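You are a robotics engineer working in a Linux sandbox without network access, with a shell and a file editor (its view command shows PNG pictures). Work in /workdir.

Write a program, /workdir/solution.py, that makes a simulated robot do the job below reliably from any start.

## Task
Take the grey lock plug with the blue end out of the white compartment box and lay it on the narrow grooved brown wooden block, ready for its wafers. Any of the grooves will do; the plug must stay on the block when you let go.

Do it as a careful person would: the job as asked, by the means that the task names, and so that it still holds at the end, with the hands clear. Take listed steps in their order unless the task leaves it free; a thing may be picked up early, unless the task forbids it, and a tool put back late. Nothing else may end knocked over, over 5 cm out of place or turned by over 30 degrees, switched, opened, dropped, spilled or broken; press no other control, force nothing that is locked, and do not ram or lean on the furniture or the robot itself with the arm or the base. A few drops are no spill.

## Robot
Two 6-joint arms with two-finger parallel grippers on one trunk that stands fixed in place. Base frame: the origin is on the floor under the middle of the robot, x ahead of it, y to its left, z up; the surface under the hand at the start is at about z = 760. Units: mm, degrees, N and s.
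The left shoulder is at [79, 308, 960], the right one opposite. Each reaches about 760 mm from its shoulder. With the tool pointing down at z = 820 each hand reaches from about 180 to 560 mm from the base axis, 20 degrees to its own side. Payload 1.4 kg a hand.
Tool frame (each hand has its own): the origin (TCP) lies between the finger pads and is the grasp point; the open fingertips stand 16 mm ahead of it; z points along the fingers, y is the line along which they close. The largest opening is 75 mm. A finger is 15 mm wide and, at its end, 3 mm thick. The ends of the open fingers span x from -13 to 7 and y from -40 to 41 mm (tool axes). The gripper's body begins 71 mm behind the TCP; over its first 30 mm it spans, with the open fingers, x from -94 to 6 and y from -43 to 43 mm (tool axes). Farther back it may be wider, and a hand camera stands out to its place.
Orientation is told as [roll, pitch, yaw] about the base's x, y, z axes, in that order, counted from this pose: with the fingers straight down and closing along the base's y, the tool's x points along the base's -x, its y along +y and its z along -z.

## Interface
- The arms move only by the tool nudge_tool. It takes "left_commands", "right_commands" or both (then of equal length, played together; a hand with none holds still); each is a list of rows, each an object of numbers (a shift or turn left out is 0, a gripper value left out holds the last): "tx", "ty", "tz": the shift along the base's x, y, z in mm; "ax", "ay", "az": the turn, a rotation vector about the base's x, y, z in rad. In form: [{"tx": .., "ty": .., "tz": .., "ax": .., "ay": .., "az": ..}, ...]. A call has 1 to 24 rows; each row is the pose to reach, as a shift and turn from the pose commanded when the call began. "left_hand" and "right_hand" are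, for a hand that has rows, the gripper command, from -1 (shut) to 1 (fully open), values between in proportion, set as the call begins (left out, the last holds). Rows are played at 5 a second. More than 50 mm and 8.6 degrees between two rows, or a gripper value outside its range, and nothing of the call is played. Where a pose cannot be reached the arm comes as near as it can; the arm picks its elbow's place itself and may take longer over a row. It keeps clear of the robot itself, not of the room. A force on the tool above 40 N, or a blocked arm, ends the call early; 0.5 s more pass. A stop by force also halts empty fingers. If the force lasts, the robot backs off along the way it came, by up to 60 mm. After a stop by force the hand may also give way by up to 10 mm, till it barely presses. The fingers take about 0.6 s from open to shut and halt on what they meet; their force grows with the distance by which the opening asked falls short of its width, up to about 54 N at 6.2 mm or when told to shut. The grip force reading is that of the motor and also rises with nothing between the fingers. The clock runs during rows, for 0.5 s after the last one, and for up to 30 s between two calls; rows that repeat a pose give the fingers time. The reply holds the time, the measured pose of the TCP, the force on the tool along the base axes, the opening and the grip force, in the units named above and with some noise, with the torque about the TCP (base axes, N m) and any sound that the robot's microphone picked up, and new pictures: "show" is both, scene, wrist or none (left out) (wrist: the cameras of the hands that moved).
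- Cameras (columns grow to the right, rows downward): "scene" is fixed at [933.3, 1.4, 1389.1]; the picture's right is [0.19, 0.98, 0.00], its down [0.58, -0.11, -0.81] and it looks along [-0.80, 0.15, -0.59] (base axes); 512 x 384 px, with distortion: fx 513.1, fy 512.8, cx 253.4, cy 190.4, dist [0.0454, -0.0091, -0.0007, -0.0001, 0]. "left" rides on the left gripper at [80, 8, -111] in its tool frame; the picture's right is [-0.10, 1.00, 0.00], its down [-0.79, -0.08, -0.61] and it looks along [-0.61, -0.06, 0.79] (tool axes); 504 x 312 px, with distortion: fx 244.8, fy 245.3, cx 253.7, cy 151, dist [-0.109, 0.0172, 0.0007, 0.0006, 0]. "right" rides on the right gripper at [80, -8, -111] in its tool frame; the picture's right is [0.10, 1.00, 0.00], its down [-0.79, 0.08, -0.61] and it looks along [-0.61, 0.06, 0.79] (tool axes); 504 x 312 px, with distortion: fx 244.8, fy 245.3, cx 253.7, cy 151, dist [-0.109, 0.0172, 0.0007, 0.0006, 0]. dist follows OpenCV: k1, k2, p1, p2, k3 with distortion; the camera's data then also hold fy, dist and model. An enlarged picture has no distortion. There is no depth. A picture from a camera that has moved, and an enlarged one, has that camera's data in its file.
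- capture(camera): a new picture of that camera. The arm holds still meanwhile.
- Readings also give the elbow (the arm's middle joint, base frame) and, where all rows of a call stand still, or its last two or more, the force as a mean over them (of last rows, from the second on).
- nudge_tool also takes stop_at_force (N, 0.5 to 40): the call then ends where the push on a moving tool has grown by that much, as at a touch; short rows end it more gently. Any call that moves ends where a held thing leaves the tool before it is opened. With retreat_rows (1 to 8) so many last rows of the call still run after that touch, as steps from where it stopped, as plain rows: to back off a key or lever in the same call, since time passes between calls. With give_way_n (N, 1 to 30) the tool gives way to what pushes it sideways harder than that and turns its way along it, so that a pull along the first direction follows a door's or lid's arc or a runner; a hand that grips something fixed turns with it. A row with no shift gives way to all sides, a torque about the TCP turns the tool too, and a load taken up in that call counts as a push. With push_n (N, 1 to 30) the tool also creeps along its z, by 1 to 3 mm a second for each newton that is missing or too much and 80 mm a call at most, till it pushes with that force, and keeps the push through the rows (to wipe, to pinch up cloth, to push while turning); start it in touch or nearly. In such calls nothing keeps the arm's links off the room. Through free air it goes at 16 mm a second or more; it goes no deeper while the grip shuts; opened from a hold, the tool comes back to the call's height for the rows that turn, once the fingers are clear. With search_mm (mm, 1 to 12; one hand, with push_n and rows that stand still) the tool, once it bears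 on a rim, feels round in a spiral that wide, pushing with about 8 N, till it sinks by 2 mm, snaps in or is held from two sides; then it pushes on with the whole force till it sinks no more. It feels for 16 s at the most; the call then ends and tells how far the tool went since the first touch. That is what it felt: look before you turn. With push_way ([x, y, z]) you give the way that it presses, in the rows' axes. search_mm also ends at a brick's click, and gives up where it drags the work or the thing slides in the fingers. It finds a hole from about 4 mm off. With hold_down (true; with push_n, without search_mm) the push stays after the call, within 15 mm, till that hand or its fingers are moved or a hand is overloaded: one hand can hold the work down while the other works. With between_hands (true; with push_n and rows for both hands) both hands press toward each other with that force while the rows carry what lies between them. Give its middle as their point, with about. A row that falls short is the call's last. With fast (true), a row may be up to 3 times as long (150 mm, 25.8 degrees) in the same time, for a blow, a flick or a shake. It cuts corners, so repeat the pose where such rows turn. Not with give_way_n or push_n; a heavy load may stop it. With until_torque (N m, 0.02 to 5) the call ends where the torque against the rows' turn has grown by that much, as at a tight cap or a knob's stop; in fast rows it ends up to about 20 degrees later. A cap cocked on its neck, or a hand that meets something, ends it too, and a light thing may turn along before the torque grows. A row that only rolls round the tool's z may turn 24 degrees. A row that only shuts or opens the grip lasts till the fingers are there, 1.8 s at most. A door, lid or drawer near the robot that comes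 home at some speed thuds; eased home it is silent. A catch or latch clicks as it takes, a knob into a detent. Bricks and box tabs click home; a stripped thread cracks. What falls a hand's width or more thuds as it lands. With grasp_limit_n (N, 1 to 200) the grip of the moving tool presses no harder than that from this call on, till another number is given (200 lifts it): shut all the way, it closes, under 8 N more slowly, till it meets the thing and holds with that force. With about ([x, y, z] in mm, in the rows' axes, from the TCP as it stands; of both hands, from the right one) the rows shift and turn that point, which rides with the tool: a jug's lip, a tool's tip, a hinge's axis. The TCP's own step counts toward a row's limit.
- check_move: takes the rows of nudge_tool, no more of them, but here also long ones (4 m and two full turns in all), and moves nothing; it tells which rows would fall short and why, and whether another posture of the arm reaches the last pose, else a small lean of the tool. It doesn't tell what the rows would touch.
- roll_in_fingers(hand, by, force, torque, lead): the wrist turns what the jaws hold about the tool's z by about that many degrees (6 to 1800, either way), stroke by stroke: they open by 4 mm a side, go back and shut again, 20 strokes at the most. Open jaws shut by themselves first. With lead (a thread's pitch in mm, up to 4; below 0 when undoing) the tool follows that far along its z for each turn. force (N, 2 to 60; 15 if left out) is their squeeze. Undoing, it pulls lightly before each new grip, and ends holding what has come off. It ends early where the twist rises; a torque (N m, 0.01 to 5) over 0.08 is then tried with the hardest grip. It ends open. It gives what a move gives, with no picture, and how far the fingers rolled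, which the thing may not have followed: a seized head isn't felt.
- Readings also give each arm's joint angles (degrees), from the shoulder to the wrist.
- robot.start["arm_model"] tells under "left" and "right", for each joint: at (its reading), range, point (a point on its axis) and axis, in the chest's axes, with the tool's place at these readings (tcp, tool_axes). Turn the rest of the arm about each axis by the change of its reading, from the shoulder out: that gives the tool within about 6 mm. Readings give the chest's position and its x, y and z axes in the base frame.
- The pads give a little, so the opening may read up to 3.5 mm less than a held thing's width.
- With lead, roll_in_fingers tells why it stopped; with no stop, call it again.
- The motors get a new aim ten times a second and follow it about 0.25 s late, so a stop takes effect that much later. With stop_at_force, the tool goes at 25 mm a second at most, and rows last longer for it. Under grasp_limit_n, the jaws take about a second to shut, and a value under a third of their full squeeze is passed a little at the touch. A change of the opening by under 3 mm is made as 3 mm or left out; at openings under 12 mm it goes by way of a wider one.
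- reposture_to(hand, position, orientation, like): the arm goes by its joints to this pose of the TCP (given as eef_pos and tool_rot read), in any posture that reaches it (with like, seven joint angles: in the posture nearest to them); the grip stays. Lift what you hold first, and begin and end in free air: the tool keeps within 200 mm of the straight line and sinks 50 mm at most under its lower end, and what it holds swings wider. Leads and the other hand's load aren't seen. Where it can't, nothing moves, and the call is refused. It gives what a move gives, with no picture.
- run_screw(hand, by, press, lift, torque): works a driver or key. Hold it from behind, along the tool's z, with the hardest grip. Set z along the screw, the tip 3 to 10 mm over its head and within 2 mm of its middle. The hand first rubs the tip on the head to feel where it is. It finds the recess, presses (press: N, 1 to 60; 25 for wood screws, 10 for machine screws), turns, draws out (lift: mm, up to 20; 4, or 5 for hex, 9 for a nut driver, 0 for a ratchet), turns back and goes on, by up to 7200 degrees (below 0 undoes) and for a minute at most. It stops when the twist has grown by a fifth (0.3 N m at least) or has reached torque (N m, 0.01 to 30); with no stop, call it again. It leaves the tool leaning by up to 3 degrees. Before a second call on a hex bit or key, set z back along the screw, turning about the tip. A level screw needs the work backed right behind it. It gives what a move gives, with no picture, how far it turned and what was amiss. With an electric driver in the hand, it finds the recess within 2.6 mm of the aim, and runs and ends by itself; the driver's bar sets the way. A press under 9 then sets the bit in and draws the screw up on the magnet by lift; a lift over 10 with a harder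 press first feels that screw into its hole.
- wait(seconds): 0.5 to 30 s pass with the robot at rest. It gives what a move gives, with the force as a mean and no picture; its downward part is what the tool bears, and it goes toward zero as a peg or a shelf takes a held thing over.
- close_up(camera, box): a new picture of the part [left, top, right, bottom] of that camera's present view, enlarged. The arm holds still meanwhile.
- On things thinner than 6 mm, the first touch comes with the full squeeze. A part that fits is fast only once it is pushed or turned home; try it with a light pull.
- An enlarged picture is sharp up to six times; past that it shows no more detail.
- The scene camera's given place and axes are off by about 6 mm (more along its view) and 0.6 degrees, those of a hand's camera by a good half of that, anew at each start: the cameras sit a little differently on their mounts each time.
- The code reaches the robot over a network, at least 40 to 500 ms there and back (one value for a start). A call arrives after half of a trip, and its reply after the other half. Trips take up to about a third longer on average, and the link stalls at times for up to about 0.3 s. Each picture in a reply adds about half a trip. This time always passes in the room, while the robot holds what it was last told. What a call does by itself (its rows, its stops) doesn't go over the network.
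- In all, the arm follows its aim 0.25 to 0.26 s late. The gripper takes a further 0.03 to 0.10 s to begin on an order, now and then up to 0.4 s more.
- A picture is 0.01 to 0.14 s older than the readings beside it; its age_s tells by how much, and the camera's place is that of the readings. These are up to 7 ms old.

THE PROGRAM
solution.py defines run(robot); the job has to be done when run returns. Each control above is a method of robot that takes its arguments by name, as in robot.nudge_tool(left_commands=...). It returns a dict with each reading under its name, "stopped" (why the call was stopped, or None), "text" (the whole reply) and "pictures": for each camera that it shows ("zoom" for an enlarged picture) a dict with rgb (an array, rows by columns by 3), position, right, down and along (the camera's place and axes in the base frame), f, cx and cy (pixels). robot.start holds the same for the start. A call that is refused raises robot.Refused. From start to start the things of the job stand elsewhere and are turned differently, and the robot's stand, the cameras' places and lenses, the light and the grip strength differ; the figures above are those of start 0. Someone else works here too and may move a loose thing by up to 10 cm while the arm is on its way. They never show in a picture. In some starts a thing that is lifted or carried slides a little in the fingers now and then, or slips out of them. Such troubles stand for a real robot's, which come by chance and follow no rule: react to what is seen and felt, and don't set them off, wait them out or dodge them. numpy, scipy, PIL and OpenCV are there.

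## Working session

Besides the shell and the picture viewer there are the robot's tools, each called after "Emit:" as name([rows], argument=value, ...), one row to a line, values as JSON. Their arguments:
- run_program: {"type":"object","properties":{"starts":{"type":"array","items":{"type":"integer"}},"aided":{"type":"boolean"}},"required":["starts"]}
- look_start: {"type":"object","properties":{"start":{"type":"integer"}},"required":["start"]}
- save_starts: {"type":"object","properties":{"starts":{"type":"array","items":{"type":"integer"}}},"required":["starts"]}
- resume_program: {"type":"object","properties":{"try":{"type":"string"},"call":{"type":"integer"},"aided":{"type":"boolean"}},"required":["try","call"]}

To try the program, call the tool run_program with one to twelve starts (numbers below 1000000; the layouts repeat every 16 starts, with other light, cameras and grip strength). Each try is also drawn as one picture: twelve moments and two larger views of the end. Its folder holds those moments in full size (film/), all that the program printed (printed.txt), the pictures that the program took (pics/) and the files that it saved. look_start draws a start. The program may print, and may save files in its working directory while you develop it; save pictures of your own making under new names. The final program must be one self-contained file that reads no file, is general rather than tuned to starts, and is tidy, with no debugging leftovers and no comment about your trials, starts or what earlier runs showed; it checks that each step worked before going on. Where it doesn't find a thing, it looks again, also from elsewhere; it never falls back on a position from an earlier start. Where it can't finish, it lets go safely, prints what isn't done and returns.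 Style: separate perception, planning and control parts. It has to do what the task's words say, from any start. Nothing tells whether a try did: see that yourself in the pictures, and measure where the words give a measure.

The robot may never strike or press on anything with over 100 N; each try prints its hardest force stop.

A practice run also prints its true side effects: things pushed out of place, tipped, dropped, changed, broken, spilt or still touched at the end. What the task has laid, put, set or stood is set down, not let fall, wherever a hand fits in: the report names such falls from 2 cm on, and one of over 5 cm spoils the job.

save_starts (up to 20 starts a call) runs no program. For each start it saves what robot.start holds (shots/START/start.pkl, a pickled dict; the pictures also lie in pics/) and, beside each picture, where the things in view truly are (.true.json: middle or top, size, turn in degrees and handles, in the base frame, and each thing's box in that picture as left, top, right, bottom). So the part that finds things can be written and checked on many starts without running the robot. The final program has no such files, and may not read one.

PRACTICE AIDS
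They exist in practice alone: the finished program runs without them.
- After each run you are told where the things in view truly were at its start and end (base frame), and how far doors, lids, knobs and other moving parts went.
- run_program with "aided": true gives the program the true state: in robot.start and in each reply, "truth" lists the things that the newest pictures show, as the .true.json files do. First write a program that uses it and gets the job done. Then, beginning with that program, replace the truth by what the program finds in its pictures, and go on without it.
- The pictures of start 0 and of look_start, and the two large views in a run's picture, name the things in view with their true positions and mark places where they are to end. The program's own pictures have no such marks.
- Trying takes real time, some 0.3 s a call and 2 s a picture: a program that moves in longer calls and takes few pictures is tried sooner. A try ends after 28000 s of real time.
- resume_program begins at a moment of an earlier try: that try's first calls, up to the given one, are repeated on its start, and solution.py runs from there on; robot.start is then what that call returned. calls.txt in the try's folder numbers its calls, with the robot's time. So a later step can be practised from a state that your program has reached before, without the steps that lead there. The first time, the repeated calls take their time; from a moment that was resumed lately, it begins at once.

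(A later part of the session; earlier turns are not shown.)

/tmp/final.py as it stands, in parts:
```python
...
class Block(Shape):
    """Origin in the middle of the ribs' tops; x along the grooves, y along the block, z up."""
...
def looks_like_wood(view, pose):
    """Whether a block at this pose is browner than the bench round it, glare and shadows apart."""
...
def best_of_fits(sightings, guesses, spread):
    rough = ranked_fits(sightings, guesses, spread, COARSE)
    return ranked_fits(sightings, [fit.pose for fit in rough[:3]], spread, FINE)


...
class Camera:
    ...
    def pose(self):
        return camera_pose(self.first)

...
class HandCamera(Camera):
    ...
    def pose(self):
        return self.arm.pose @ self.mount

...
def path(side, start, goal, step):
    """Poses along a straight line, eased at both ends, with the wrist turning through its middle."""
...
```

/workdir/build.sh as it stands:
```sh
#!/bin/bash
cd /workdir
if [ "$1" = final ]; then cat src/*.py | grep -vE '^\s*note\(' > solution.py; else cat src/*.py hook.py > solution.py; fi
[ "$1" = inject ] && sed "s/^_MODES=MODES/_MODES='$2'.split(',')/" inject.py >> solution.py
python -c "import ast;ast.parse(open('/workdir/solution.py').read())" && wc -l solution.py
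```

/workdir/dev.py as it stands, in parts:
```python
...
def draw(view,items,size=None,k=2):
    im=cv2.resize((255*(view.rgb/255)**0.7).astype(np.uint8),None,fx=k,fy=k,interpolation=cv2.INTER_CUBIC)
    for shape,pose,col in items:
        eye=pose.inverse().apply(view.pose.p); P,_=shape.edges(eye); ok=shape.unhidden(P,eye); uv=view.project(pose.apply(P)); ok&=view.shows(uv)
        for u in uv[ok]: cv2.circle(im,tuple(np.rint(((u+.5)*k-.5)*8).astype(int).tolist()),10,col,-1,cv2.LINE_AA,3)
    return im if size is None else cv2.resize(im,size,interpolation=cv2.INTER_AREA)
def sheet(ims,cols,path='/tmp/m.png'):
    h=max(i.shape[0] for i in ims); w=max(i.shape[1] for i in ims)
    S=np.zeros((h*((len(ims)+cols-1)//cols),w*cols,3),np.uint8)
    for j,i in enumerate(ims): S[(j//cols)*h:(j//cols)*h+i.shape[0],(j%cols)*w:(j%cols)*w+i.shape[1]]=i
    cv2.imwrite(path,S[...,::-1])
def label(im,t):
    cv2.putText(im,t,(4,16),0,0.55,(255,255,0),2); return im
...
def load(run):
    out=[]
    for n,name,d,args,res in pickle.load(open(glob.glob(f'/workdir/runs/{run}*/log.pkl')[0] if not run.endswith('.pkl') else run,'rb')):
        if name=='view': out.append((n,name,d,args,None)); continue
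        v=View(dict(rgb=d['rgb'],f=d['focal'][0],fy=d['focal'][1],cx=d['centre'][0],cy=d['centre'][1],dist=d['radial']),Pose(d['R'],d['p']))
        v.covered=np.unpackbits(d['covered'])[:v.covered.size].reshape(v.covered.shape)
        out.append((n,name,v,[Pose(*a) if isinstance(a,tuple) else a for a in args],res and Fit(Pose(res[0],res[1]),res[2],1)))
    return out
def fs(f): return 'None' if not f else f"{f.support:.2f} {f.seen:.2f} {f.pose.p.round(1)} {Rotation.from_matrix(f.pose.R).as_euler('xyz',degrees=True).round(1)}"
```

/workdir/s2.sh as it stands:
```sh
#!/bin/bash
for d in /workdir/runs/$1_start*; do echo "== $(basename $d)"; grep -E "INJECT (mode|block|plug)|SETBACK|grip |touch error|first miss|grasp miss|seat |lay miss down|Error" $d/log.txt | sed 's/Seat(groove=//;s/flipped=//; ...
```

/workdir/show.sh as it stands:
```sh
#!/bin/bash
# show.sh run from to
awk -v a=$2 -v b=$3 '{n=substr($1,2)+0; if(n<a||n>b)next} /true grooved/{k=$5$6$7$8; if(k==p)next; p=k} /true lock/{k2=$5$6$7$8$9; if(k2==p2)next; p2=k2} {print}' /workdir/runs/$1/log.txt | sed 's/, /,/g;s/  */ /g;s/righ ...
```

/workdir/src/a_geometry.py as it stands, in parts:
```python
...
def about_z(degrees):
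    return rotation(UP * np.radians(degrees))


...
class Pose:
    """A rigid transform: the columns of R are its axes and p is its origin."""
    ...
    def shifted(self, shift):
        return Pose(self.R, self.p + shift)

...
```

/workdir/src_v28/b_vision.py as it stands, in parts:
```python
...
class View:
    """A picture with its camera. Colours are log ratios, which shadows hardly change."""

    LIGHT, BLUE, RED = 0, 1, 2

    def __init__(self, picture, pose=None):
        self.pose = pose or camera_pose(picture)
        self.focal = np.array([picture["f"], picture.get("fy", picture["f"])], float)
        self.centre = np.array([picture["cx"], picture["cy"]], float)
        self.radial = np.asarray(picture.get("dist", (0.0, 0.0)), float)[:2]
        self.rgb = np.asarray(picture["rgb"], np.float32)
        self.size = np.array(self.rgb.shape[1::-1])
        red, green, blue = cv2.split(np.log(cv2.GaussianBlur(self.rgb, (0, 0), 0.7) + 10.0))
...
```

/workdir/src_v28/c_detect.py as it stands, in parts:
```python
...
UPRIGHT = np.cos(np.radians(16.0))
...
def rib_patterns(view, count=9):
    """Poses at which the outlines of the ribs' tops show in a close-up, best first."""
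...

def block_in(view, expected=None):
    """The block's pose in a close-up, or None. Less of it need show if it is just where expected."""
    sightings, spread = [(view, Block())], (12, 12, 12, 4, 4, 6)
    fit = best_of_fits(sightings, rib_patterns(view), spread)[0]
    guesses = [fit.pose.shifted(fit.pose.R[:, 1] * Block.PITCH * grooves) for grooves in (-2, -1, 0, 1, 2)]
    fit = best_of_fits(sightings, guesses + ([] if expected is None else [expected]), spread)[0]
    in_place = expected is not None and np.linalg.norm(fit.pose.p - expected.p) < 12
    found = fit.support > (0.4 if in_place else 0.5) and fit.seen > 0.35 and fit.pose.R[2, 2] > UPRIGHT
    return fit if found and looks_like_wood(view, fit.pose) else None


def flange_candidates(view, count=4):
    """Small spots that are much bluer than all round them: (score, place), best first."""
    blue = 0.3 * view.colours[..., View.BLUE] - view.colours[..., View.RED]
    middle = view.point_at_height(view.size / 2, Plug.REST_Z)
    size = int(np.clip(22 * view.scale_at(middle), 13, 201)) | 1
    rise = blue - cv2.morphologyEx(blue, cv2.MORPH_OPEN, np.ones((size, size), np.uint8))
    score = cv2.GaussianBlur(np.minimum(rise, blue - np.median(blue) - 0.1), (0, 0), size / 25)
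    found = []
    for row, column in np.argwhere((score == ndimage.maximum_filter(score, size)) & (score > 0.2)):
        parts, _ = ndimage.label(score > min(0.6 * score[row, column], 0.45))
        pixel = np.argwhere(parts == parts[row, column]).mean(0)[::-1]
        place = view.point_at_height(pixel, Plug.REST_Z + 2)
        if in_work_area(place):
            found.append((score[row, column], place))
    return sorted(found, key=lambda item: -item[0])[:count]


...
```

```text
truly, parts that move: second key turns from -150 (shut) to 150 (open) degrees: 47.5 at the start, 47.5 to 47.5 on the way, 47.5 at the end; key ring turns from -150 (shut) to 150 (open) degrees: -40.8 at the start, -40.8 to -40.8 on the way, -40.8 at the end; key ring turns from -150 (shut) to 150 (open) degrees: -21.3 at the start, -21.3 to -21.3 on the way, -21.3 at the end; second key turns from -150 (shut) to 150 (open) degrees: 19.4 at the start, 19.4 to 19.4 on the way, 19.4 at the end; key ring turns from -150 (shut) to 150 (open) degrees: -28.9 at the start, -28.9 to -28.9 on the way, -28.9 at the end; second key turns from -150 (shut) to 150 (open) degrees: 51.1 at the start, 51.1 to 51.1 on the way, 51.1 at the end; second key turns from -150 (shut) to 150 (open) degrees: 9 at the start, 9 to 9 on the way, 9 at the end; second key turns from -150 (shut) to 150 (open) degrees: -29.4 at the start, -29.4 to -29.4 on the way, -29.4 at the end

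start 9087: the program ran to its end; ended at 56 s after 57 calls; force stops 0; side effects: none; picture: runs/030_start9087/film.png
truly, at the start (base frame, mm): lock plug middle [450.0, -23.0, 770.0], turned -135.0 degrees; grooved block middle [402.0, -159.0, 769.0], turned -125.0 degrees; key pair middle [313.0, -218.0, 779.0], turned 83.0 degrees; key pair middle [349.0, -263.0, 785.0], turned 156.0 degrees; key ring middle [301.0, -250.0, 774.0], turned to -40.8 degrees (shut -150.0, open 150.0); second key middle [323.0, -223.0, 769.0], turned to 51.1 degrees (shut -150.0, open 150.0); key ring middle [302.0, -226.0, 769.0], turned to -28.9 degrees (shut -150.0, open 150.0); second key middle [352.0, -319.0, 794.0], turned to 47.5 degrees (shut -150.0, open 150.0); key pair middle [266.0, -227.0, 769.0], turned -168.0 degrees; second key middle [362.0, -300.0, 784.0], turned to 19.4 degrees (shut -150.0, open 150.0); key ring middle [384.0, -274.0, 781.0], turned to 17.8 degrees (shut -150.0, open 150.0); second key middle [285.0, -267.0, 771.0], turned to 9.0 degrees (shut -150.0, open 150.0); key middle [333.0, -228.0, 763.0], turned -38.0 degrees; second key middle [334.0, -295.0, 775.0], turned to -29.4 degrees (shut -150.0, open 150.0); key ring middle [335.0, -332.0, 793.0], turned to -21.3 degrees (shut -150.0, open 150.0); key middle [318.0, -286.0, 767.0], turned -108.0 degrees
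truly, at the end (base frame, mm): lock plug middle [404.0, -160.0, 778.0], turned -126.0 degrees; grooved block middle [404.0, -160.0, 769.0], turned -125.0 degrees; key pair middle [361.0, -197.0, 764.0], turned 131.0 degrees; key ring middle [378.0, -227.0, 764.0], turned to -39.6 degrees (shut -150.0, open 150.0); second key middle [393.0, -257.0, 769.0], turned to 24.1 degrees (shut -150.0, open 150.0); second key middle [384.0, -249.0, 763.0], turned to 32.5 degrees (shut -150.0, open 150.0); second key middle [323.0, -223.0, 769.0], turned to 51.1 degrees (shut -150.0, open 150.0); key pair middle [349.0, -263.0, 785.0], turned 156.0 degrees; key ring middle [384.0, -274.0, 781.0], turned to 17.8 degrees (shut -150.0, open 150.0); key pair middle [313.0, -218.0, 779.0], turned 83.0 degrees; second key middle [407.0, -276.0, 779.0], turned to 1.8 degrees (shut -150.0, open 150.0); key middle [333.0, -228.0, 763.0], turned -38.0 degrees; key ring middle [302.0, -226.0, 769.0], turned to -28.9 degrees (shut -150.0, open 150.0); key ring middle [403.0, -278.0, 769.0], turned to -35.6 degrees (shut -150.0, open 150.0); second key middle [425.0, -289.0, 775.0], turned to 39.9 degrees (shut -150.0, open 150.0); key ring middle [301.0, -250.0, 774.0], turned to -40.8 degrees (shut -150.0, open 150.0)
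truly, parts that move: key ring turns from -150 (shut) to 150 (open) degrees: -40.8 at the start, -40.8 to -40.8 on the way, -40.8 at the end; second key turns from -150 (shut) to 150 (open) degrees: 51.1 at the start, 51.1 to 51.1 on the way, 51.1 at the end; key ring turns from -150 (shut) to 150 (open) degrees: -28.9 at the start, -28.9 to -28.9 on the way, -28.9 at the end; second key turns from -150 (shut) to 150 (open) degrees: 47.5 at the start, 47.5 to 47.5 on the way, 47.5 at the end; second key turns from -150 (shut) to 150 (open) degrees: 19.4 at the start, 19.4 to 19.4 on the way, 19.4 at the end; key ring turns from -150 (shut) to 150 (open) degrees: 17.8 at the start, 17.8 to 17.8 on the way, 17.8 at the end; second key turns from -150 (shut) to 150 (open) degrees: 9 at the start, 9 to 9 on the way, 9 at the end; second key turns from -150 (shut) to 150 (open) degrees: -29.4 at the start, -29.4 to -29.4 on the way, -29.4 at the end

start 10216: the program ran to its end; ended at 50 s after 53 calls; force stops 0; side effects: none; picture: runs/030_start10216/film.png
truly, at the start (base frame, mm): lock plug middle [450.0, 48.0, 770.0], turned -135.0 degrees; grooved block middle [412.0, -97.0, 769.0], turned -154.0 degrees; key pair middle [313.0, -147.0, 779.0], turned 83.0 degrees; key ring middle [301.0, -179.0, 774.0], turned to -40.8 degrees (shut -150.0, open 150.0); second key middle [352.0, -248.0, 794.0], turned to 47.5 degrees (shut -150.0, open 150.0); second key middle [285.0, -196.0, 771.0], turned to 9.0 degrees (shut -150.0, open 150.0); key pair middle [349.0, -192.0, 785.0], turned 156.0 degrees; key pair middle [266.0, -156.0, 769.0], turned -168.0 degrees; key ring middle [302.0, -155.0, 769.0], turned to -28.9 degrees (shut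 -150.0, open 150.0); key ring middle [335.0, -261.0, 793.0], turned to -21.3 degrees (shut -150.0, open 150.0); second key middle [323.0, -153.0, 769.0], turned to 51.1 degrees (shut -150.0, open 150.0); second key middle [300.0, -218.0, 771.0], turned to 0.5 degrees (shut -150.0, open 150.0); key pair middle [305.0, -279.0, 790.0], turned -142.0 degrees; second key middle [334.0, -224.0, 775.0], turned to -29.4 degrees (shut -150.0, open 150.0); second key middle [362.0, -229.0, 784.0], turned to 19.4 degrees (shut -150.0, open 150.0); key middle [273.0, -165.0, 763.0], turned 166.0 degrees
truly, at the end (base frame, mm): lock plug middle [415.0, -97.0, 778.0], turned -154.0 degrees; grooved block middle [413.0, -97.0, 769.0], turned -154.0 degrees; key pair middle [361.0, -126.0, 764.0], turned 131.0 degrees; key ring middle [378.0, -157.0, 764.0], turned to -39.6 degrees (shut -150.0, open 150.0); second key middle [393.0, -187.0, 769.0], turned to 24.1 degrees (shut -150.0, open 150.0); second key middle [384.0, -178.0, 763.0], turned to 32.5 degrees (shut -150.0, open 150.0); second key middle [407.0, -205.0, 779.0], turned to 1.8 degrees (shut -150.0, open 150.0); key ring middle [384.0, -203.0, 781.0], turned to 17.8 degrees (shut -150.0, open 150.0); key pair middle [349.0, -192.0, 785.0], turned 156.0 degrees; second key middle [323.0, -153.0, 769.0], turned to 51.1 degrees (shut -150.0, open 150.0); key pair middle [313.0, -147.0, 779.0], turned 83.0 degrees; key middle [333.0, -157.0, 763.0], turned -38.0 degrees; second key middle [425.0, -219.0, 775.0], turned to 39.9 degrees (shut -150.0, open 150.0); second key middle [440.0, -211.0, 763.0], turned to -2.8 degrees (shut -150.0, open 150.0); key ring middle [302.0, -155.0, 769.0], turned to -28.9 degrees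 (shut -150.0, open 150.0); second key middle [362.0, -229.0, 784.0], turned to 19.4 degrees (shut -150.0, open 150.0)
truly, parts that move: key ring turns from -150 (shut) to 150 (open) degrees: -40.8 at the start, -40.8 to -40.8 on the way, -40.8 at the end; second key turns from -150 (shut) to 150 (open) degrees: 47.5 at the start, 47.5 to 47.5 on the way, 47.5 at the end; second key turns from -150 (shut) to 150 (open) degrees: 9 at the start, 9 to 9 on the way, 9 at the end; key ring turns from -150 (shut) to 150 (open) degrees: -28.9 at the start, -28.9 to -28.9 on the way, -28.9 at the end; key ring turns from -150 (shut) to 150 (open) degrees: -21.3 at the start, -21.3 to -21.3 on the way, -21.3 at the end; second key turns from -150 (shut) to 150 (open) degrees: 51.1 at the start, 51.1 to 51.1 on the way, 51.1 at the end; second key turns from -150 (shut) to 150 (open) degrees: 0.5 at the start, 0.5 to 0.5 on the way, 0.5 at the end; second key turns from -150 (shut) to 150 (open) degrees: -29.4 at the start, -29.4 to -29.4 on the way, -29.4 at the end

start 11338: the program ran to its end; ended at 67 s after 56 calls; force stops 0; side effects: none; picture: runs/030_start11338/film.png
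truly, at the start (base frame, mm): lock plug middle [450.0, 48.0, 770.0], turned -135.0 degrees; grooved block middle [383.0, -53.0, 769.0], turned 176.0 degrees; high-window wafer middle [358.0, 96.0, 761.0], turned 22.0 degrees; high-window wafer middle [356.0, 87.0, 761.0], turned -142.0 degrees; high-window wafer middle [347.0, 78.0, 761.0], turned -141.0 degrees; high-window wafer middle [356.0, 75.0, 763.0], turned -85.0 degrees; high-window wafer middle [352.0, 69.0, 763.0], turned -29.0 degrees; high-window wafer middle [366.0, 82.0, 761.0], turned 180.0 degrees; high-window wafer middle [364.0, 69.0, 763.0], turned -9.0 degrees; high-window wafer middle [381.0, 95.0, 762.0], turned 0.0 degrees; high-window wafer middle [385.0, 89.0, 763.0], turned 16.0 degrees; high-window wafer middle [371.0, 64.0, 765.0], turned 43.0 degrees; high-window wafer middle [380.0, 72.0, 764.0], turned 103.0 degrees; high-window wafer middle [361.0, 52.0, 763.0], turned 36.0 degrees; high-window wafer middle [387.0, 63.0, 763.0], turned -136.0 degrees; key pair middle [313.0, -147.0, 779.0], turned 83.0 degrees
truly, at the end (base frame, mm): lock plug middle [382.0, -53.0, 778.0], turned -4.0 degrees; grooved block middle [383.0, -53.0, 769.0], turned 176.0 degrees; key pair middle [361.0, -126.0, 764.0], turned 131.0 degrees; key ring middle [378.0, -157.0, 764.0], turned to -39.6 degrees (shut -150.0, open 150.0); second key middle [323.0, -153.0, 769.0], turned to 51.1 degrees (shut -150.0, open 150.0); high-window wafer middle [361.0, 52.0, 763.0], turned 36.0 degrees; high-window wafer middle [382.0, 56.0, 762.0], turned 60.0 degrees; key pair middle [313.0, -147.0, 779.0], turned 83.0 degrees; key middle [333.0, -157.0, 763.0], turned -38.0 degrees; high-window wafer middle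 [371.0, 58.0, 762.0], turned 83.0 degrees; high-window wafer middle [363.0, 56.0, 762.0], turned 71.0 degrees; high-window wafer middle [371.0, 64.0, 765.0], turned 43.0 degrees; high-window wafer middle [387.0, 63.0, 763.0], turned -136.0 degrees; high-window wafer middle [382.0, 65.0, 763.0], turned -161.0 degrees; high-window wafer middle [376.0, 65.0, 762.0], turned -107.0 degrees; high-window wafer middle [363.0, 62.0, 761.0], turned -4.0 degrees
truly, parts that move: second key turns from -150 (shut) to 150 (open) degrees: 51.1 at the start, 51.1 to 51.1 on the way, 51.1 at the end; key ring turns from -150 (shut) to 150 (open) degrees: -28.9 at the start, -28.9 to -28.9 on the way, -28.9 at the end; key ring turns from -150 (shut) to 150 (open) degrees: -40.8 at the start, -40.8 to -40.8 on the way, -40.8 at the end; second key turns from -150 (shut) to 150 (open) degrees: 9 at the start, 9 to 9 on the way, 9 at the end; key ring turns from -150 (shut) to 150 (open) degrees: 17.8 at the start, 17.8 to 17.8 on the way, 17.8 at the end; key ring turns from -150 (shut) to 150 (open) degrees: -39.6 at the start, -39.6 to -39.6 on the way, -39.6 at the end; second key turns from -150 (shut) to 150 (open) degrees: 32.5 at the start, 32.5 to 32.5 on the way, 32.5 at the end; second key turns from -150 (shut) to 150 (open) degrees: 24.1 at the start, 24.1 to 24.1 on the way, 24.1 at the end

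start 12460: the program ran to its end; ended at 58 s after 55 calls; force stops 0; side effects: none; picture: runs/030_start12460/film.png
truly, at the start (base frame, mm): lock plug middle [415.0, 12.0, 770.0], turned -135.0 degrees; grooved block middle [217.0, -59.0, 769.0], turned -47.0 degrees; high-window wafer middle [322.0, 61.0, 761.0], turned 22.0 degrees; high-window wafer middle [346.0, 60.0, 762.0], turned 0.0 degrees; high-window wafer middle [320.0, 52.0, 761.0], turned -142.0 degrees; high-window wafer middle [350.0, 53.0, 763.0], turned 16.0 degrees; high-window wafer middle [331.0, 47.0, 761.0], turned 180.0 degrees; high-window wafer middle [320.0, 39.0, 763.0], turned -85.0 degrees; high-window wafer middle [312.0, 42.0, 761.0], turned -141.0 degrees; high-window wafer middle [331.0, 39.0, 763.0], turned 20.0 degrees; high-window wafer middle [345.0, 37.0, 764.0], turned 103.0 degrees; high-window wafer middle [317.0, 33.0, 763.0], turned -29.0 degrees; high-window wafer middle [336.0, 29.0, 765.0], turned 43.0 degrees; high-window wafer middle [352.0, 27.0, 763.0], turned -136.0 degrees; high-window wafer middle [325.0, 17.0, 763.0], turned 36.0 degrees; key pair middle [278.0, -183.0, 779.0], turned 83.0 degrees
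truly, at the end (base frame, mm): lock plug middle [237.0, -35.0, 778.0], turned -48.0 degrees; grooved block middle [217.0, -59.0, 769.0], turned -47.0 degrees; key middle [234.0, -98.0, 763.0], turned 65.0 degrees; high-window wafer middle [325.0, 17.0, 763.0], turned 36.0 degrees; high-window wafer middle [317.0, 33.0, 763.0], turned -29.0 degrees; high-window wafer middle [327.0, 21.0, 762.0], turned 71.0 degrees; high-window wafer middle [312.0, 42.0, 761.0], turned -141.0 degrees; high-window wafer middle [322.0, 34.0, 762.0], turned 4.0 degrees; high-window wafer middle [328.0, 27.0, 761.0], turned -4.0 degrees; high-window wafer middle [320.0, 39.0, 763.0], turned -85.0 degrees; high-window wafer middle [329.0, 34.0, 763.0], turned -9.0 degrees; high-window wafer middle [336.0, 23.0, 762.0], turned 83.0 degrees; high-window wafer middle [336.0, 29.0, 765.0], turned 43.0 degrees; high-window wafer middle [331.0, 39.0, 763.0], turned 20.0 degrees; high-window wafer middle [346.0, 20.0, 762.0], turned 60.0 degrees; high-window wafer middle [320.0, 52.0, 761.0], turned -142.0 degrees
truly, parts that move: second key turns from -150 (shut) to 150 (open) degrees: 51.1 at the start, 51.1 to 51.1 on the way, 51.1 at the end; key ring turns from -150 (shut) to 150 (open) degrees: -40.8 at the start, -40.8 to -40.8 on the way, -40.8 at the end; key ring turns from -150 (shut) to 150 (open) degrees: -28.9 at the start, -28.9 to -28.9 on the way, -28.9 at the end; key ring turns from -150 (shut) to 150 (open) degrees: 17.8 at the start, 17.8 to 17.8 on the way, 17.8 at the end; second key turns from -150 (shut) to 150 (open) degrees: 47.5 at the start, 47.5 to 47.5 on the way, 47.5 at the end; second key turns from -150 (shut) to 150 (open) degrees: 19.4 at the start, 19.4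 to 19.4 on the way, 19.4 at the end; key ring turns from -150 (shut) to 150 (open) degrees: -39.6 at the start, -39.6 to -39.6 on the way, -39.6 at the end; second key turns from -150 (shut) to 150 (open) degrees: 9 at the start, 9 to 9 on the way, 9 at the end

start 13582: the program ran to its end; ended at 60 s after 54 calls; force stops 0; side effects: none; picture: runs/030_start13582/film.png
truly, at the start (base frame, mm): lock plug middle [450.0, -23.0, 770.0], turned -135.0 degrees; grooved block middle [202.0, -106.0, 771.0], turned -32.0 degrees; key pair middle [313.0, -218.0, 779.0], turned 83.0 degrees; key pair middle [349.0, -263.0, 785.0], turned 156.0 degrees; second key middle [352.0, -319.0, 794.0], turned to 47.5 degrees (shut -150.0, open 150.0); key ring middle [301.0, -250.0, 774.0], turned to -40.8 degrees (shut -150.0, open 150.0); second key middle [362.0, -300.0, 784.0], turned to 19.4 degrees (shut -150.0, open 150.0); key ring middle [335.0, -332.0, 793.0], turned to -21.3 degrees (shut -150.0, open 150.0); second key middle [323.0, -223.0, 769.0], turned to 51.1 degrees (shut -150.0, open 150.0); key ring middle [302.0, -226.0, 769.0], turned to -28.9 degrees (shut -150.0, open 150.0); key ring middle [384.0, -274.0, 781.0], turned to 17.8 degrees (shut -150.0, open 150.0); key pair middle [364.0, -322.0, 789.0], turned 24.0 degrees; second key middle [334.0, -295.0, 775.0], turned to -29.4 degrees (shut -150.0, open 150.0); key pair middle [266.0, -227.0, 769.0], turned -168.0 degrees; second key middle [285.0, -267.0, 771.0], turned to 9.0 degrees (shut -150.0, open 150.0); key ring middle [377.0, -318.0, 788.0], turned to -6.8 degrees (shut -150.0, open 150.0)
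truly, at the end (base frame, mm): lock plug middle [218.0, -80.0, 780.0], turned -33.0 degrees; grooved block middle [203.0, -106.0, 771.0], turned -32.0 degrees; key middle [269.0, -133.0, 763.0], turned 65.0 degrees; key middle [206.0, -176.0, 763.0], turned 15.0 degrees; key pair middle [266.0, -227.0, 769.0], turned -168.0 degrees; high-window wafer middle [352.0, -2.0, 763.0], turned -29.0 degrees; high-window wafer middle [361.0, -18.0, 763.0], turned 36.0 degrees; high-window wafer middle [347.0, 7.0, 761.0], turned -141.0 degrees; high-window wafer middle [356.0, 4.0, 763.0], turned -85.0 degrees; key pair middle [313.0, -218.0, 779.0], turned 83.0 degrees; high-window wafer middle [371.0, -7.0, 765.0], turned 43.0 degrees; key middle [273.0, -236.0, 763.0], turned 166.0 degrees; second key middle [323.0, -223.0, 769.0], turned to 51.1 degrees (shut -150.0, open 150.0); high-window wafer middle [366.0, 4.0, 763.0], turned 20.0 degrees; high-window wafer middle [356.0, 16.0, 761.0], turned -142.0 degrees; key middle [333.0, -228.0, 763.0], turned -38.0 degrees
truly, parts that move: second key turns from -150 (shut) to 150 (open) degrees: 47.5 at the start, 47.5 to 47.5 on the way, 47.5 at the end; key ring turns from -150 (shut) to 150 (open) degrees: -40.8 at the start, -40.8 to -40.8 on the way, -40.8 at the end; second key turns from -150 (shut) to 150 (open) degrees: 19.4 at the start, 19.4 to 19.4 on the way, 19.4 at the end; key ring turns from -150 (shut) to 150 (open) degrees: -21.3 at the start, -21.3 to -21.3 on the way, -21.3 at the end; second key turns from -150 (shut) to 150 (open) degrees: 51.1 at the start, 51.1 to 51.1 on the way, 51.1 at the end; key ring turns from -150 (shut) to 150 (open) degrees: -28.9 at the start, -28.9 to -28.9 on the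 way, -28.9 at the end; key ring turns from -150 (shut) to 150 (open) degrees: 17.8 at the start, 17.8 to 17.8 on the way, 17.8 at the end; second key turns from -150 (shut) to 150 (open) degrees: -29.4 at the start, -29.4 to -29.4 on the way, -29.4 at the end
```

```bash
cd /workdir && ./s2.sh 030 700 | grep -v '^$'; cat runs/030_*/printed.txt
```

```text
== 030_start10216
[7] grip  -90,12.0,0)|[23] first miss [-0.3,0.3,-1.3]|[26] touch error -0.72|[26] grasp miss [-0.7,0.3,-0.2]|[31] seat  0.0,False,0,0)|[47] lay miss down [0.6,-0.5,-0.3]|
== 030_start1080
[8] grip  -90,12.0,0)|[24] first miss [-1.0,-0.3,-12.5]|[30] touch error -1.21|[30] grasp miss [0.1,0.9,-0.6]|[35] seat  0.0,False,0,0)|[55] lay miss down [0.8,-1.6,-0.2]|
== 030_start11338
[8] grip  -90,12.0,0)|[23] first miss [0.4,-0.8,-5.3]|[27] touch error -1.44|[27] grasp miss [0.8,0.2,-0.8]|[32] seat  0.0,False,0,0)|[50] lay miss down [-0.3,0.3,0.3]|
== 030_start12460
[8] grip  -90,12.0,0)|[23] first miss [-0.7,-1.2,-3.8]|[27] touch error 0.40|[27] grasp miss [-1.4,-1.4,-0.8]|[32] seat  -30.0,False,0,8)|[49] lay miss down [-0.9,-3.3,0.5]|
== 030_start13582
[7] grip  -90,12.0,0)|[22] first miss [0.6,0.3,-3.9]|[26] touch error -1.47|[26] grasp miss [0.8,0.2,-1.1]|[31] seat  -30.0,False,0,0)|[48] lay miss down [-0.1,-0.8,0.1]|
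== 030_start2361
[8] grip  -90,12.0,0)|[24] first miss [-0.4,-0.6,-2.8]|[28] touch error -2.42|[28] grasp miss [0.1,-0.8,-0.7]|[33] seat  0.0,False,0,0)|[51] lay miss down [1.2,1.6,-1.7]|
== 030_start3482
[8] grip  -90,12.0,0)|[25] first miss [0.1,-0.8,-1.9]|[28] touch error 0.45|[28] grasp miss [-0.8,-1.1,-0.5]|[33] seat  0.0,False,0,0)|[52] lay miss down [-0.7,-1.0,1.4]|
== 030_start4603
[7] grip  -90,12.0,0)|[21] first miss [0.2,2.1,-2.5]|[25] touch error -0.04|[25] grasp miss [0.2,1.7,-0.6]|[29] seat  0.0,False,0,0)|[43] lay miss down [0.3,0.6,-0.1]|
== 030_start5724
[8] grip  -90,12.0,0)|[22] first miss [-0.6,-1.1,-5.1]|[25] touch error 0.87|[25] grasp miss [-0.3,-0.2,-0.4]|[30] seat  0.0,False,0,0)|[47] SETBACK the block has moved|[51] seat  -30.0,False,0,0)|[68] lay miss down [-2.2,-0.4,1.7]|[72] SETBACK the plug doesn't lie in a groove|
== 030_start6845
[10] grip  -90,12.0,3)|[27] first miss [0.2,0.1,-4.9]|[30] touch error 1.74|[30] grasp miss [0.3,-0.9,-0.4]|[35] seat  0.0,True,0,0)|[53] lay miss down [-1.1,1.1,1.8]|
== 030_start7966
[7] grip  -90,12.0,0)|[22] first miss [0.8,1.2,-3.8]|[26] touch error -0.64|[26] grasp miss [0.2,0.8,-0.7]|[31] seat  0.0,False,0,0)|[37] SETBACK the block is out of reach|[43] seat  -30.0,False,0,8)|[59] lay miss down [0.8,0.9,-0.5]|
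== 030_start9087
[8] grip  -90,12.0,0)|[24] first miss [-0.1,1.4,-3.0]|[28] touch error 0.10|[28] grasp miss [0.2,2.0,-0.5]|[33] seat  0.0,False,0,0)|[51] lay miss down [0.7,0.4,-0.8]|
```

```bash
cd /workdir && ./show.sh 030_start5724 30 80
```

```text
[30] chk every row is in reach
[30] seat Seat(groove=0.0,flipped=False,pitch=0,roll=0)
[31] mv r n=17 d=[-188.0,-77.9,0.6] -> [227.0,-58.7,853.0] [3.4,-12.2,40.7] F[3.4,2.4,1.0] o=32.0 g=53.2 
[32] held_plug_in fit 0.67 0.88 [231.4,-54.6,838.4] [-0.4,-3.4,131.4]
[32] held [-1.8,-0.0,14.9] [-168.2,0.0,90.0]
[33] block fit 0.65 0.87 [209.4,-55.1,784.8] [2.6,-4.2,133.2]
[34] mv r n=1 d=[-20.9,1.9,0.0] -> [205.1,-58.6,853.0] [3.8,-9.1,43.4] F[0.8,-0.3,-0.9] o=32.0 g=53.2 
[35] block fit 0.61 0.82 [210.0,-51.7,778.2] [-0.3,-1.3,132.5]
[36] mv r n=1 d=[1.0,4.7,0.0] -> [205.9,-50.6,853.3] [1.9,-11.9,42.5] F[2.7,1.3,-0.7] o=32.0 g=53.3 
[37] block fit 0.62 0.91 [209.2,-52.8,780.2] [1.2,-2.0,132.6]
[38] chk every row is in reach
[39] mv r n=4 d=[-0.4,-4.3,-37.1] -> [205.2,-53.4,821.0] [1.9,-11.3,42.1] F[-0.5,0.8,1.9] o=32.0 g=53.3 
[40] held_plug_in fit 0.66 0.88 [209.6,-49.9,806.2] [0.4,-1.9,132.5]
[40] held [-2.0,-0.0,15.2] [-168.2,0.0,90.0]
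[41] block None
[43] block fit 0.53 0.61 [188.2,-75.7,781.5] [2.4,-3.6,132.5]
[44] block None
[45] block None
[46] block fit 0.53 0.71 [248.3,-20.6,784.4] [-4.0,-1.8,132.5]
[47] block fit 0.55 0.65 [232.1,-35.0,778.4] [4.2,-2.5,132.7]
[47] SETBACK the block has moved
[48] mv r n=3 d=[3.1,6.3,31.5] -> [206.5,-51.2,843.1] [2.4,-11.8,42.0] F[0.1,0.9,-3.3] o=32.0 g=52.9 
[49] block fit 0.67 0.61 [209.7,-54.5,781.5] [2.0,-2.7,132.7]
[50] held_plug_in fit 0.66 0.88 [210.9,-47.4,828.6] [-0.1,-2.3,132.5]
[50] held [-2.1,-0.0,15.3] [-168.2,0.0,90.0]
[51] chk every row is in reach
[51] seat Seat(groove=-30.0,flipped=False,pitch=0,roll=0)
[52] mv r n=2 d=[21.2,15.2,-0.9] -> [228.2,-34.2,846.8] [2.9,-10.9,41.9] F[-3.0,-3.9,-0.8] o=32.0 g=52.9 
[53] held_plug_in fit 0.67 0.88 [231.9,-30.2,833.1] [0.8,-2.9,132.4]
[53] held [-2.1,-0.0,15.1] [-168.2,0.0,90.0]
[54] block fit 0.71 0.70 [211.1,-53.9,781.0] [1.3,-2.9,132.5]
[55] chk every row is in reach
[56] mv r n=4 d=[1.0,-1.8,-30.6] -> [230.8,-33.0,819.7] [2.8,-10.6,42.3] F[-1.1,-0.3,0.2] o=32.0 g=52.8 
[57] held_plug_in fit 0.67 0.88 [234.5,-29.1,805.1] [1.1,-2.8,132.7]
[57] held [-2.2,-0.0,15.2] [-168.2,0.0,90.0]
[58] block fit 0.75 0.73 [211.6,-54.8,780.2] [1.8,-2.7,132.6]
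[59] mv r n=5 d=[-0.8,-3.5,-18.0] -> [231.0,-36.2,802.5] [2.8,-10.6,42.3] F[-1.4,-0.9,2.5] o=32.0 g=53.3 
[60] block fit 0.71 0.63 [190.2,-76.0,780.5] [1.9,-3.7,132.8]
[61] mv r n=7 d=[-1.2,-0.5,-0.0] -> [229.1,-37.7,801.8] [2.8,-10.6,42.4] F[-0.6,0.3,1.1] o=32.0 g=52.8 
[62] mv r n=7 d=[1.3,1.0,0.0] -> [230.4,-35.6,802.1] [3.0,-10.4,42.3] F[0.0,1.0,1.5] o=32.0 g=53.1 
[62] lay miss [-0.8,-0.8,-8.3]
[63] mv r n=3 d=[0.0,0.0,-7.0] -> [230.9,-35.6,795.8] [3.0,-10.5,42.3] F[-0.4,0.0,1.6] o=32.0 g=53.0 
[64] mv r n=3 d=[0.0,0.0,-7.0] -> [230.8,-35.4,792.1] [3.0,-10.5,42.3] F[0.5,1.5,5.5] o=32.0 g=52.9 
[65] mv r n=3 d=[0.0,0.0,-7.0] -> [230.9,-35.2,791.6] [3.0,-10.5,42.3] F[-1.4,-1.4,10.9] o=32.0 g=53.3 
[66] mv r n=1 d=[0.0,0.0,10.5] -> [231.0,-35.1,792.4] [3.0,-10.5,42.3] F[0.5,1.3,4.7] o=32.0 g=52.9 
[67] held_plug_in fit 0.68 0.88 [234.9,-30.9,777.6] [1.2,-3.0,132.8]
[67] held [-2.3,-0.0,15.3] [-168.2,0.0,90.0]
[68] block fit 0.75 0.60 [190.8,-75.0,779.9] [1.8,-3.5,132.6]
[68] lay miss down [-2.2,-0.4,1.7]
[69] mv r n=3 d=[0.0,0.0,0.0] {'': 0.33333333333333326} -> [231.1,-35.2,792.3] [3.0,-10.5,42.3] F[-0.2,0.5,1.9] o=50.0 g=0.1 
[70] mv r n=4 d=[3.4,6.1,45.0] -> [230.6,-35.0,827.5] [3.2,-10.9,42.3] F[-1.0,-1.4,-2.5] o=50.0 g=0.0 
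[71] plug fit 0.71 1.00 [233.2,-30.5,778.8] [-0.3,-2.6,131.5]
[72] block fit 0.76 0.53 [190.0,-74.2,782.7] [3.1,-2.6,132.7]
[72] SETBACK the plug doesn't lie in a groove
[73] mv r n=3 d=[0.0,0.0,22.0] -> [230.5,-35.2,850.3] [3.2,-10.8,42.3] F[0.4,0.7,-2.5] o=50.0 g=0.1 
[74] plug fit 0.71 1.00 [233.0,-29.4,778.8] [0.6,-2.1,131.2]
[76] block fit 0.72 0.51 [211.4,-52.5,781.4] [0.9,-0.6,132.5]
[77] mv r n=5 d=[0.0,0.0,49.5] -> [231.8,-33.4,898.7] [3.2,-10.7,42.3] F[-0.6,-0.4,-3.2] o=50.0 g=0.1 
```

```bash
cd /workdir && cat > /tmp/t3.py <<'E'
import sys; sys.path.insert(0,'/workdir')
from dev import *
L=[x for x in load('030_start5724') if x[1]=='block']
ims=[]
true=Pose(about_z(132.6),(210.5,-53.5,780.5))
for n,name,v,args,res in L:
    if n not in (41,47,60,72): continue
    exp=args[0]
    S=[(v,Block())]; sp=(12,12,12,4,4,6)
    print(n,'orig',fs(res))
    F=[best_of_fits(S,[true.shifted(true.R[:,1]*30*k)],sp)[0] for k in (-1,0,1)]
    for f in F: print('   ',fs(f),round(f.merit,3),looks_like_wood(v,f.pose))
    ims.append(label(draw(v,[(Block(),F[1].pose,(0,255,0))]+([(Block(),res.pose,(255,0,0))] if res else [])),str(n)))
sheet([cv2.resize(i,None,fx=.75,fy=.75) for i in ims],2)
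E
python /tmp/t3.py
```

```text
41 orig None
    0.36 0.73 [232.1 -35.5 780.8] [ -0.7  -2.9 132.2] 0.082 True
    0.42 0.70 [210.5 -55.  780. ] [  0.7  -2.2 132.4] 0.116 True
    0.47 0.67 [188.4 -75.4 780.9] [  2.1  -2.7 132.6] 0.15 True
47 orig 0.55 1.00 [232.1 -35.  778.4] [  4.2  -2.5 132.7]
    0.39 0.58 [232.  -35.3 780. ] [  1.1  -2.4 132.6] 0.083 True
    0.69 0.33 [210.5 -55.1 780.1] [  0.8  -3.2 132.3] 0.146 True
    0.77 0.33 [188.2 -75.7 781.7] [  2.6  -2.2 132.7] 0.174 True
60 orig 0.71 1.00 [190.2 -76.  780.5] [  1.9  -3.7 132.8]
    0.49 0.70 [234.1 -35.6 779.9] [ -0.5  -4.1 132.3] 0.166 True
    0.72 0.61 [212.4 -55.3 779.1] [  0.4  -3.1 132.6] 0.284 True
    0.71 0.63 [190.2 -76.  780.4] [  1.8  -3.6 132.8] 0.291 True
72 orig 0.76 1.00 [190.  -74.2 782.7] [  3.1  -2.6 132.7]
    0.47 0.82 [233.2 -34.6 781.1] [  4.4  -1.8 132.3] 0.182 True
    0.66 0.58 [211.1 -55.  782.7] [  0.2  -3.2 132.5] 0.237 True
    0.73 0.47 [189.  -75.1 781.8] [ -2.   -3.1 132.5] 0.225 True
```

View /tmp/m.png

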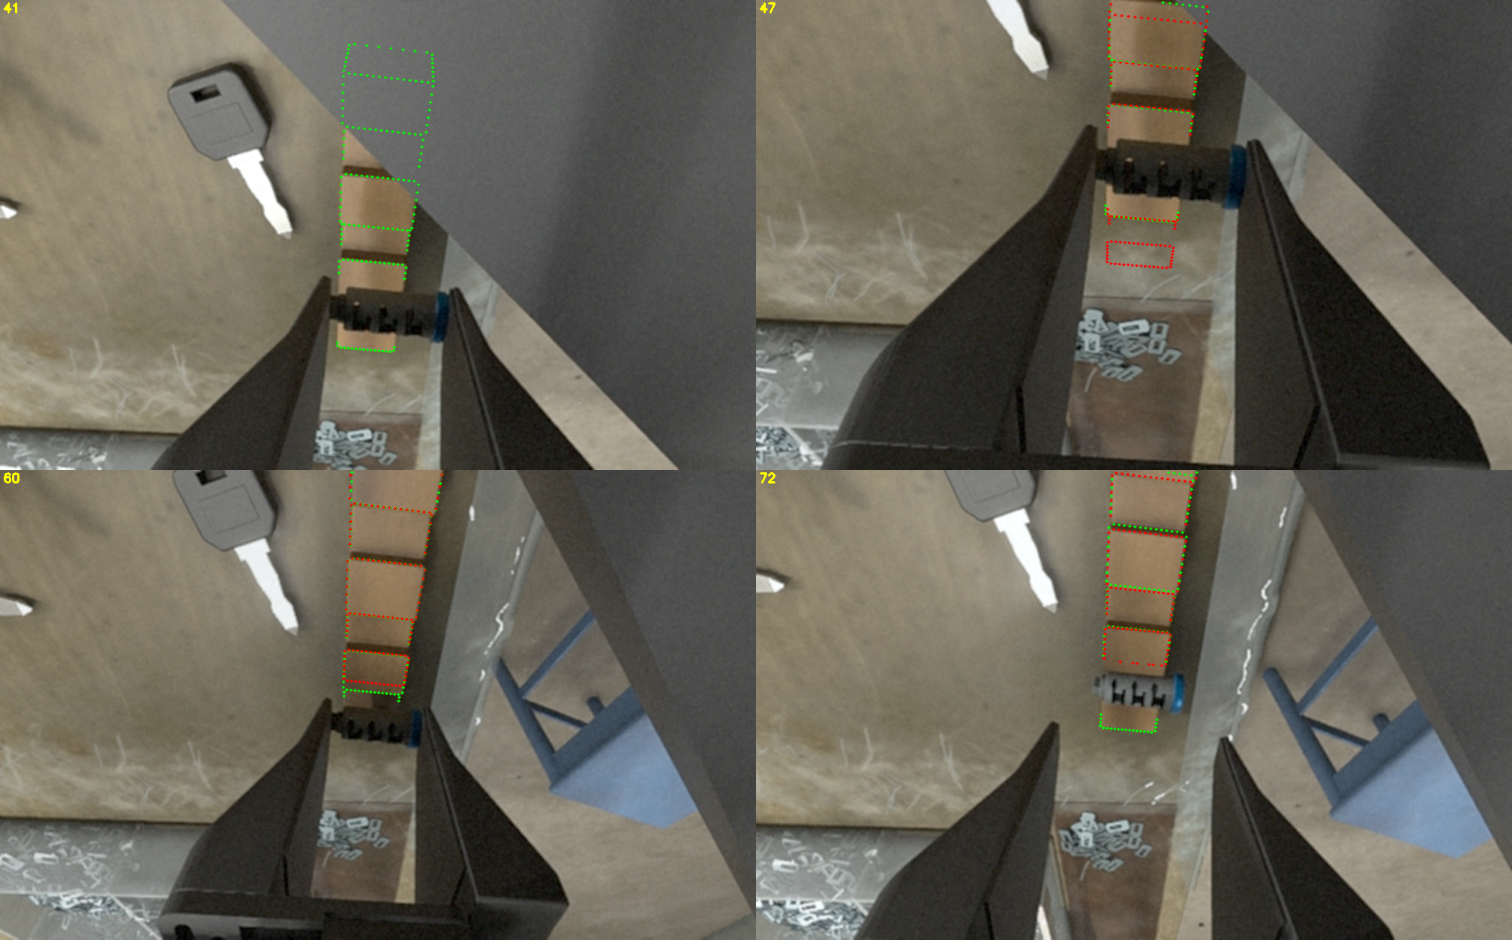

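```bash
cd /workdir && python - <<'E'
p='src/c_detect.py'
s=open(p).read()
old=s[s.index('def block_in('):s.index('def flange_candidates(')]
new='''def block_in(view, expected=None):
    """The block's pose in a close-up, or None.

    Where an end is hidden the grooves fit as well one further on, so the expected place is favoured.
    """
    def in_place(fit):
        return expected is not None and np.linalg.norm(fit.pose.p - expected.p) < 12

    sightings, spread = [(view, Block())], (12, 12, 12, 4, 4, 6)
    fit = best_of_fits(sightings, rib_patterns(view), spread)[0]
    guesses = [fit.pose.shifted(fit.pose.R[:, 1] * Block.PITCH * grooves) for grooves in (-2, -1, 0, 1, 2)]
    fits = best_of_fits(sightings, guesses + ([] if expected is None else [expected]), spread)
    fit = max(fits, key=lambda fit: fit.merit + 0.05 * in_place(fit))
    found = fit.support > (0.4 if in_place(fit) else 0.5) and fit.seen > 0.35 and fit.pose.R[2, 2] > UPRIGHT
    return fit if found and looks_like_wood(view, fit.pose) else None


'''
open(p,'w').write(s.replace(old,new))
p='src/b_vision.py'
s=open(p).read()
s=s.replace("    LIGHT, BLUE, RED = 0, 1, 2\n","    BLUE, RED = 1, 2   # the channels after the lightness\n")
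open(p,'w').write(s)
E
nproc; cat > /tmp/t4.py <<'E'
import os; os.environ['OMP_NUM_THREADS']='1'; os.environ['OPENBLAS_NUM_THREADS']='1'
import sys; sys.path.insert(0,'/workdir')
from dev import *
cv2.setNumThreads(1)
from multiprocessing import Pool
def one(f):
    out=[]; c=0
    for n,name,v,args,res in load(f):
        if name!='block' or args[0] is None: continue
        c+=1
        r=block_in(v,args[0])
        if (r is None)!=(res is None) or (r and np.linalg.norm(r.pose.p-res.pose.p)>2):
            out.append(f"{f.split('/')[-2]} {n} exp {args[0].p.round()} old {res and (round(res.support,2),res.pose.p.round())} new {r and (round(r.support,2),r.pose.p.round())}".replace('np.float64','').replace('array',''))
    return c,out
F=[f for f in sorted(glob.glob('/workdir/runs/0[123]*_start*/log.pkl')) if int(f.split('/')[-2][:3])>=19]
with Pool(os.cpu_count()) as P: R=P.map(one,F,1)
print(sum(c for c,_ in R)); print('\n'.join(l for _,o in R for l in o))
E
time python /tmp/t4.py
```

```text
2
551
020_start60 45 exp [210. -54. 780.] old (0.74, ([190., -75., 780.])) new (0.69, ([212., -54., 778.]))
024_start28 44 exp [208. -54. 782.] old (0.55, ([230., -36., 779.])) new (0.49, ([208., -55., 781.]))
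024_start28 65 exp [211. -55. 778.] old (0.74, ([189., -76., 780.])) new (0.71, ([211., -55., 778.]))
026_start22 96 exp [358. -90. 788.] old (0.76, ([322., -95., 783.])) new (0.54, ([352., -96., 782.]))
030_start12460 43 exp [210. -54. 781.] old (0.67, ([189., -76., 782.])) new (0.69, ([211., -55., 779.]))
030_start5724 41 exp [209. -53. 780.] old None new (0.42, ([211., -55., 780.]))
030_start5724 43 exp [209. -53. 780.] old (0.53, ([188., -76., 781.])) new (0.46, ([211., -55., 779.]))
030_start5724 44 exp [188. -76. 781.] old None new (0.45, ([188., -76., 782.]))
030_start5724 47 exp [248. -21. 784.] old (0.55, ([232., -35., 778.])) new (0.5, ([249., -21., 784.]))
030_start5724 49 exp [232. -35. 778.] old (0.67, ([210., -54., 782.])) new (0.58, ([228., -38., 783.]))
030_start5724 60 exp [212. -55. 780.] old (0.71, ([190., -76., 780.])) new (0.72, ([212., -55., 779.]))
030_start5724 68 exp [212. -55. 780.] old (0.75, ([191., -75., 780.])) new (0.74, ([213., -54., 779.]))
030_start5724 72 exp [212. -55. 780.] old (0.76, ([190., -74., 783.])) new (0.69, ([212., -54., 781.]))
030_start5724 76 exp [190. -74. 783.] old (0.72, ([211., -53., 781.])) new (0.71, ([189., -73., 784.]))
real	2m9.171s
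user	4m9.344s
sys	0m3.191s
```

```bash
cd /workdir && python - <<'E'
p='src/c_detect.py'
s=open(p).read()
s=s.replace("""    fit = max(fits, key=lambda fit: fit.merit + 0.05 * in_place(fit))
""","""    fit = next((fit for fit in fits if in_place(fit) and fit.support > fits[0].support - 0.08), fits[0])
""")
open(p,'w').write(s)
E
time python /tmp/t4.py
```

```text
551
020_start60 45 exp [210. -54. 780.] old (0.74, ([190., -75., 780.])) new (0.69, ([212., -54., 778.]))
024_start28 44 exp [208. -54. 782.] old (0.55, ([230., -36., 779.])) new (0.49, ([208., -55., 781.]))
024_start28 46 exp [230. -36. 779.] old (0.69, ([208., -54., 782.])) new (0.62, ([226., -38., 783.]))
024_start28 65 exp [211. -55. 778.] old (0.74, ([189., -76., 780.])) new (0.71, ([211., -55., 778.]))
030_start12460 43 exp [210. -54. 781.] old (0.67, ([189., -76., 782.])) new (0.69, ([211., -55., 779.]))
030_start5724 41 exp [209. -53. 780.] old None new (0.42, ([211., -55., 780.]))
030_start5724 43 exp [209. -53. 780.] old (0.53, ([188., -76., 781.])) new (0.46, ([211., -55., 779.]))
030_start5724 44 exp [188. -76. 781.] old None new (0.45, ([188., -76., 782.]))
030_start5724 46 exp [209. -53. 780.] old (0.53, ([248., -21., 784.])) new None
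030_start5724 47 exp [248. -21. 784.] old (0.55, ([232., -35., 778.])) new (0.5, ([249., -21., 784.]))
030_start5724 60 exp [212. -55. 780.] old (0.71, ([190., -76., 780.])) new (0.72, ([212., -55., 779.]))
030_start5724 68 exp [212. -55. 780.] old (0.75, ([191., -75., 780.])) new (0.74, ([213., -54., 779.]))
030_start5724 72 exp [212. -55. 780.] old (0.76, ([190., -74., 783.])) new (0.69, ([212., -54., 781.]))
030_start5724 76 exp [190. -74. 783.] old (0.72, ([211., -53., 781.])) new (0.71, ([189., -73., 784.]))
real	2m5.991s
user	4m4.383s
sys	0m3.727s
```

```bash
cd /workdir && rm -rf src_v31 && cp -r src src_v31 && ./build.sh final && grep -nE "note\(|truth|open\(|pickle|print\(" solution.py; tail -15 solution.py
```

```text
1242 solution.py
1242:            print(f"{trouble}: {setback}.")
        if self.held is not None:
            self.hover_over(self.taken_at)
            self.arm.move(self.taken_at.shifted(UP * 6), 8.0)
            self.arm.touch_down(15.0)
            self.let_go(GRASP_PLAY)
        self.arm.rise_to(CLEAR_Z)


def run(robot):
    job = Job(robot)
    for step, trouble in ((job.do, "The plug has not been laid on the block"), (job.withdraw, "The hand is not clear")):
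        try:
            step()
        except (Setback, DeadEnd, robot.Refused) as setback:
            print(f"{trouble}: {setback}.")
```

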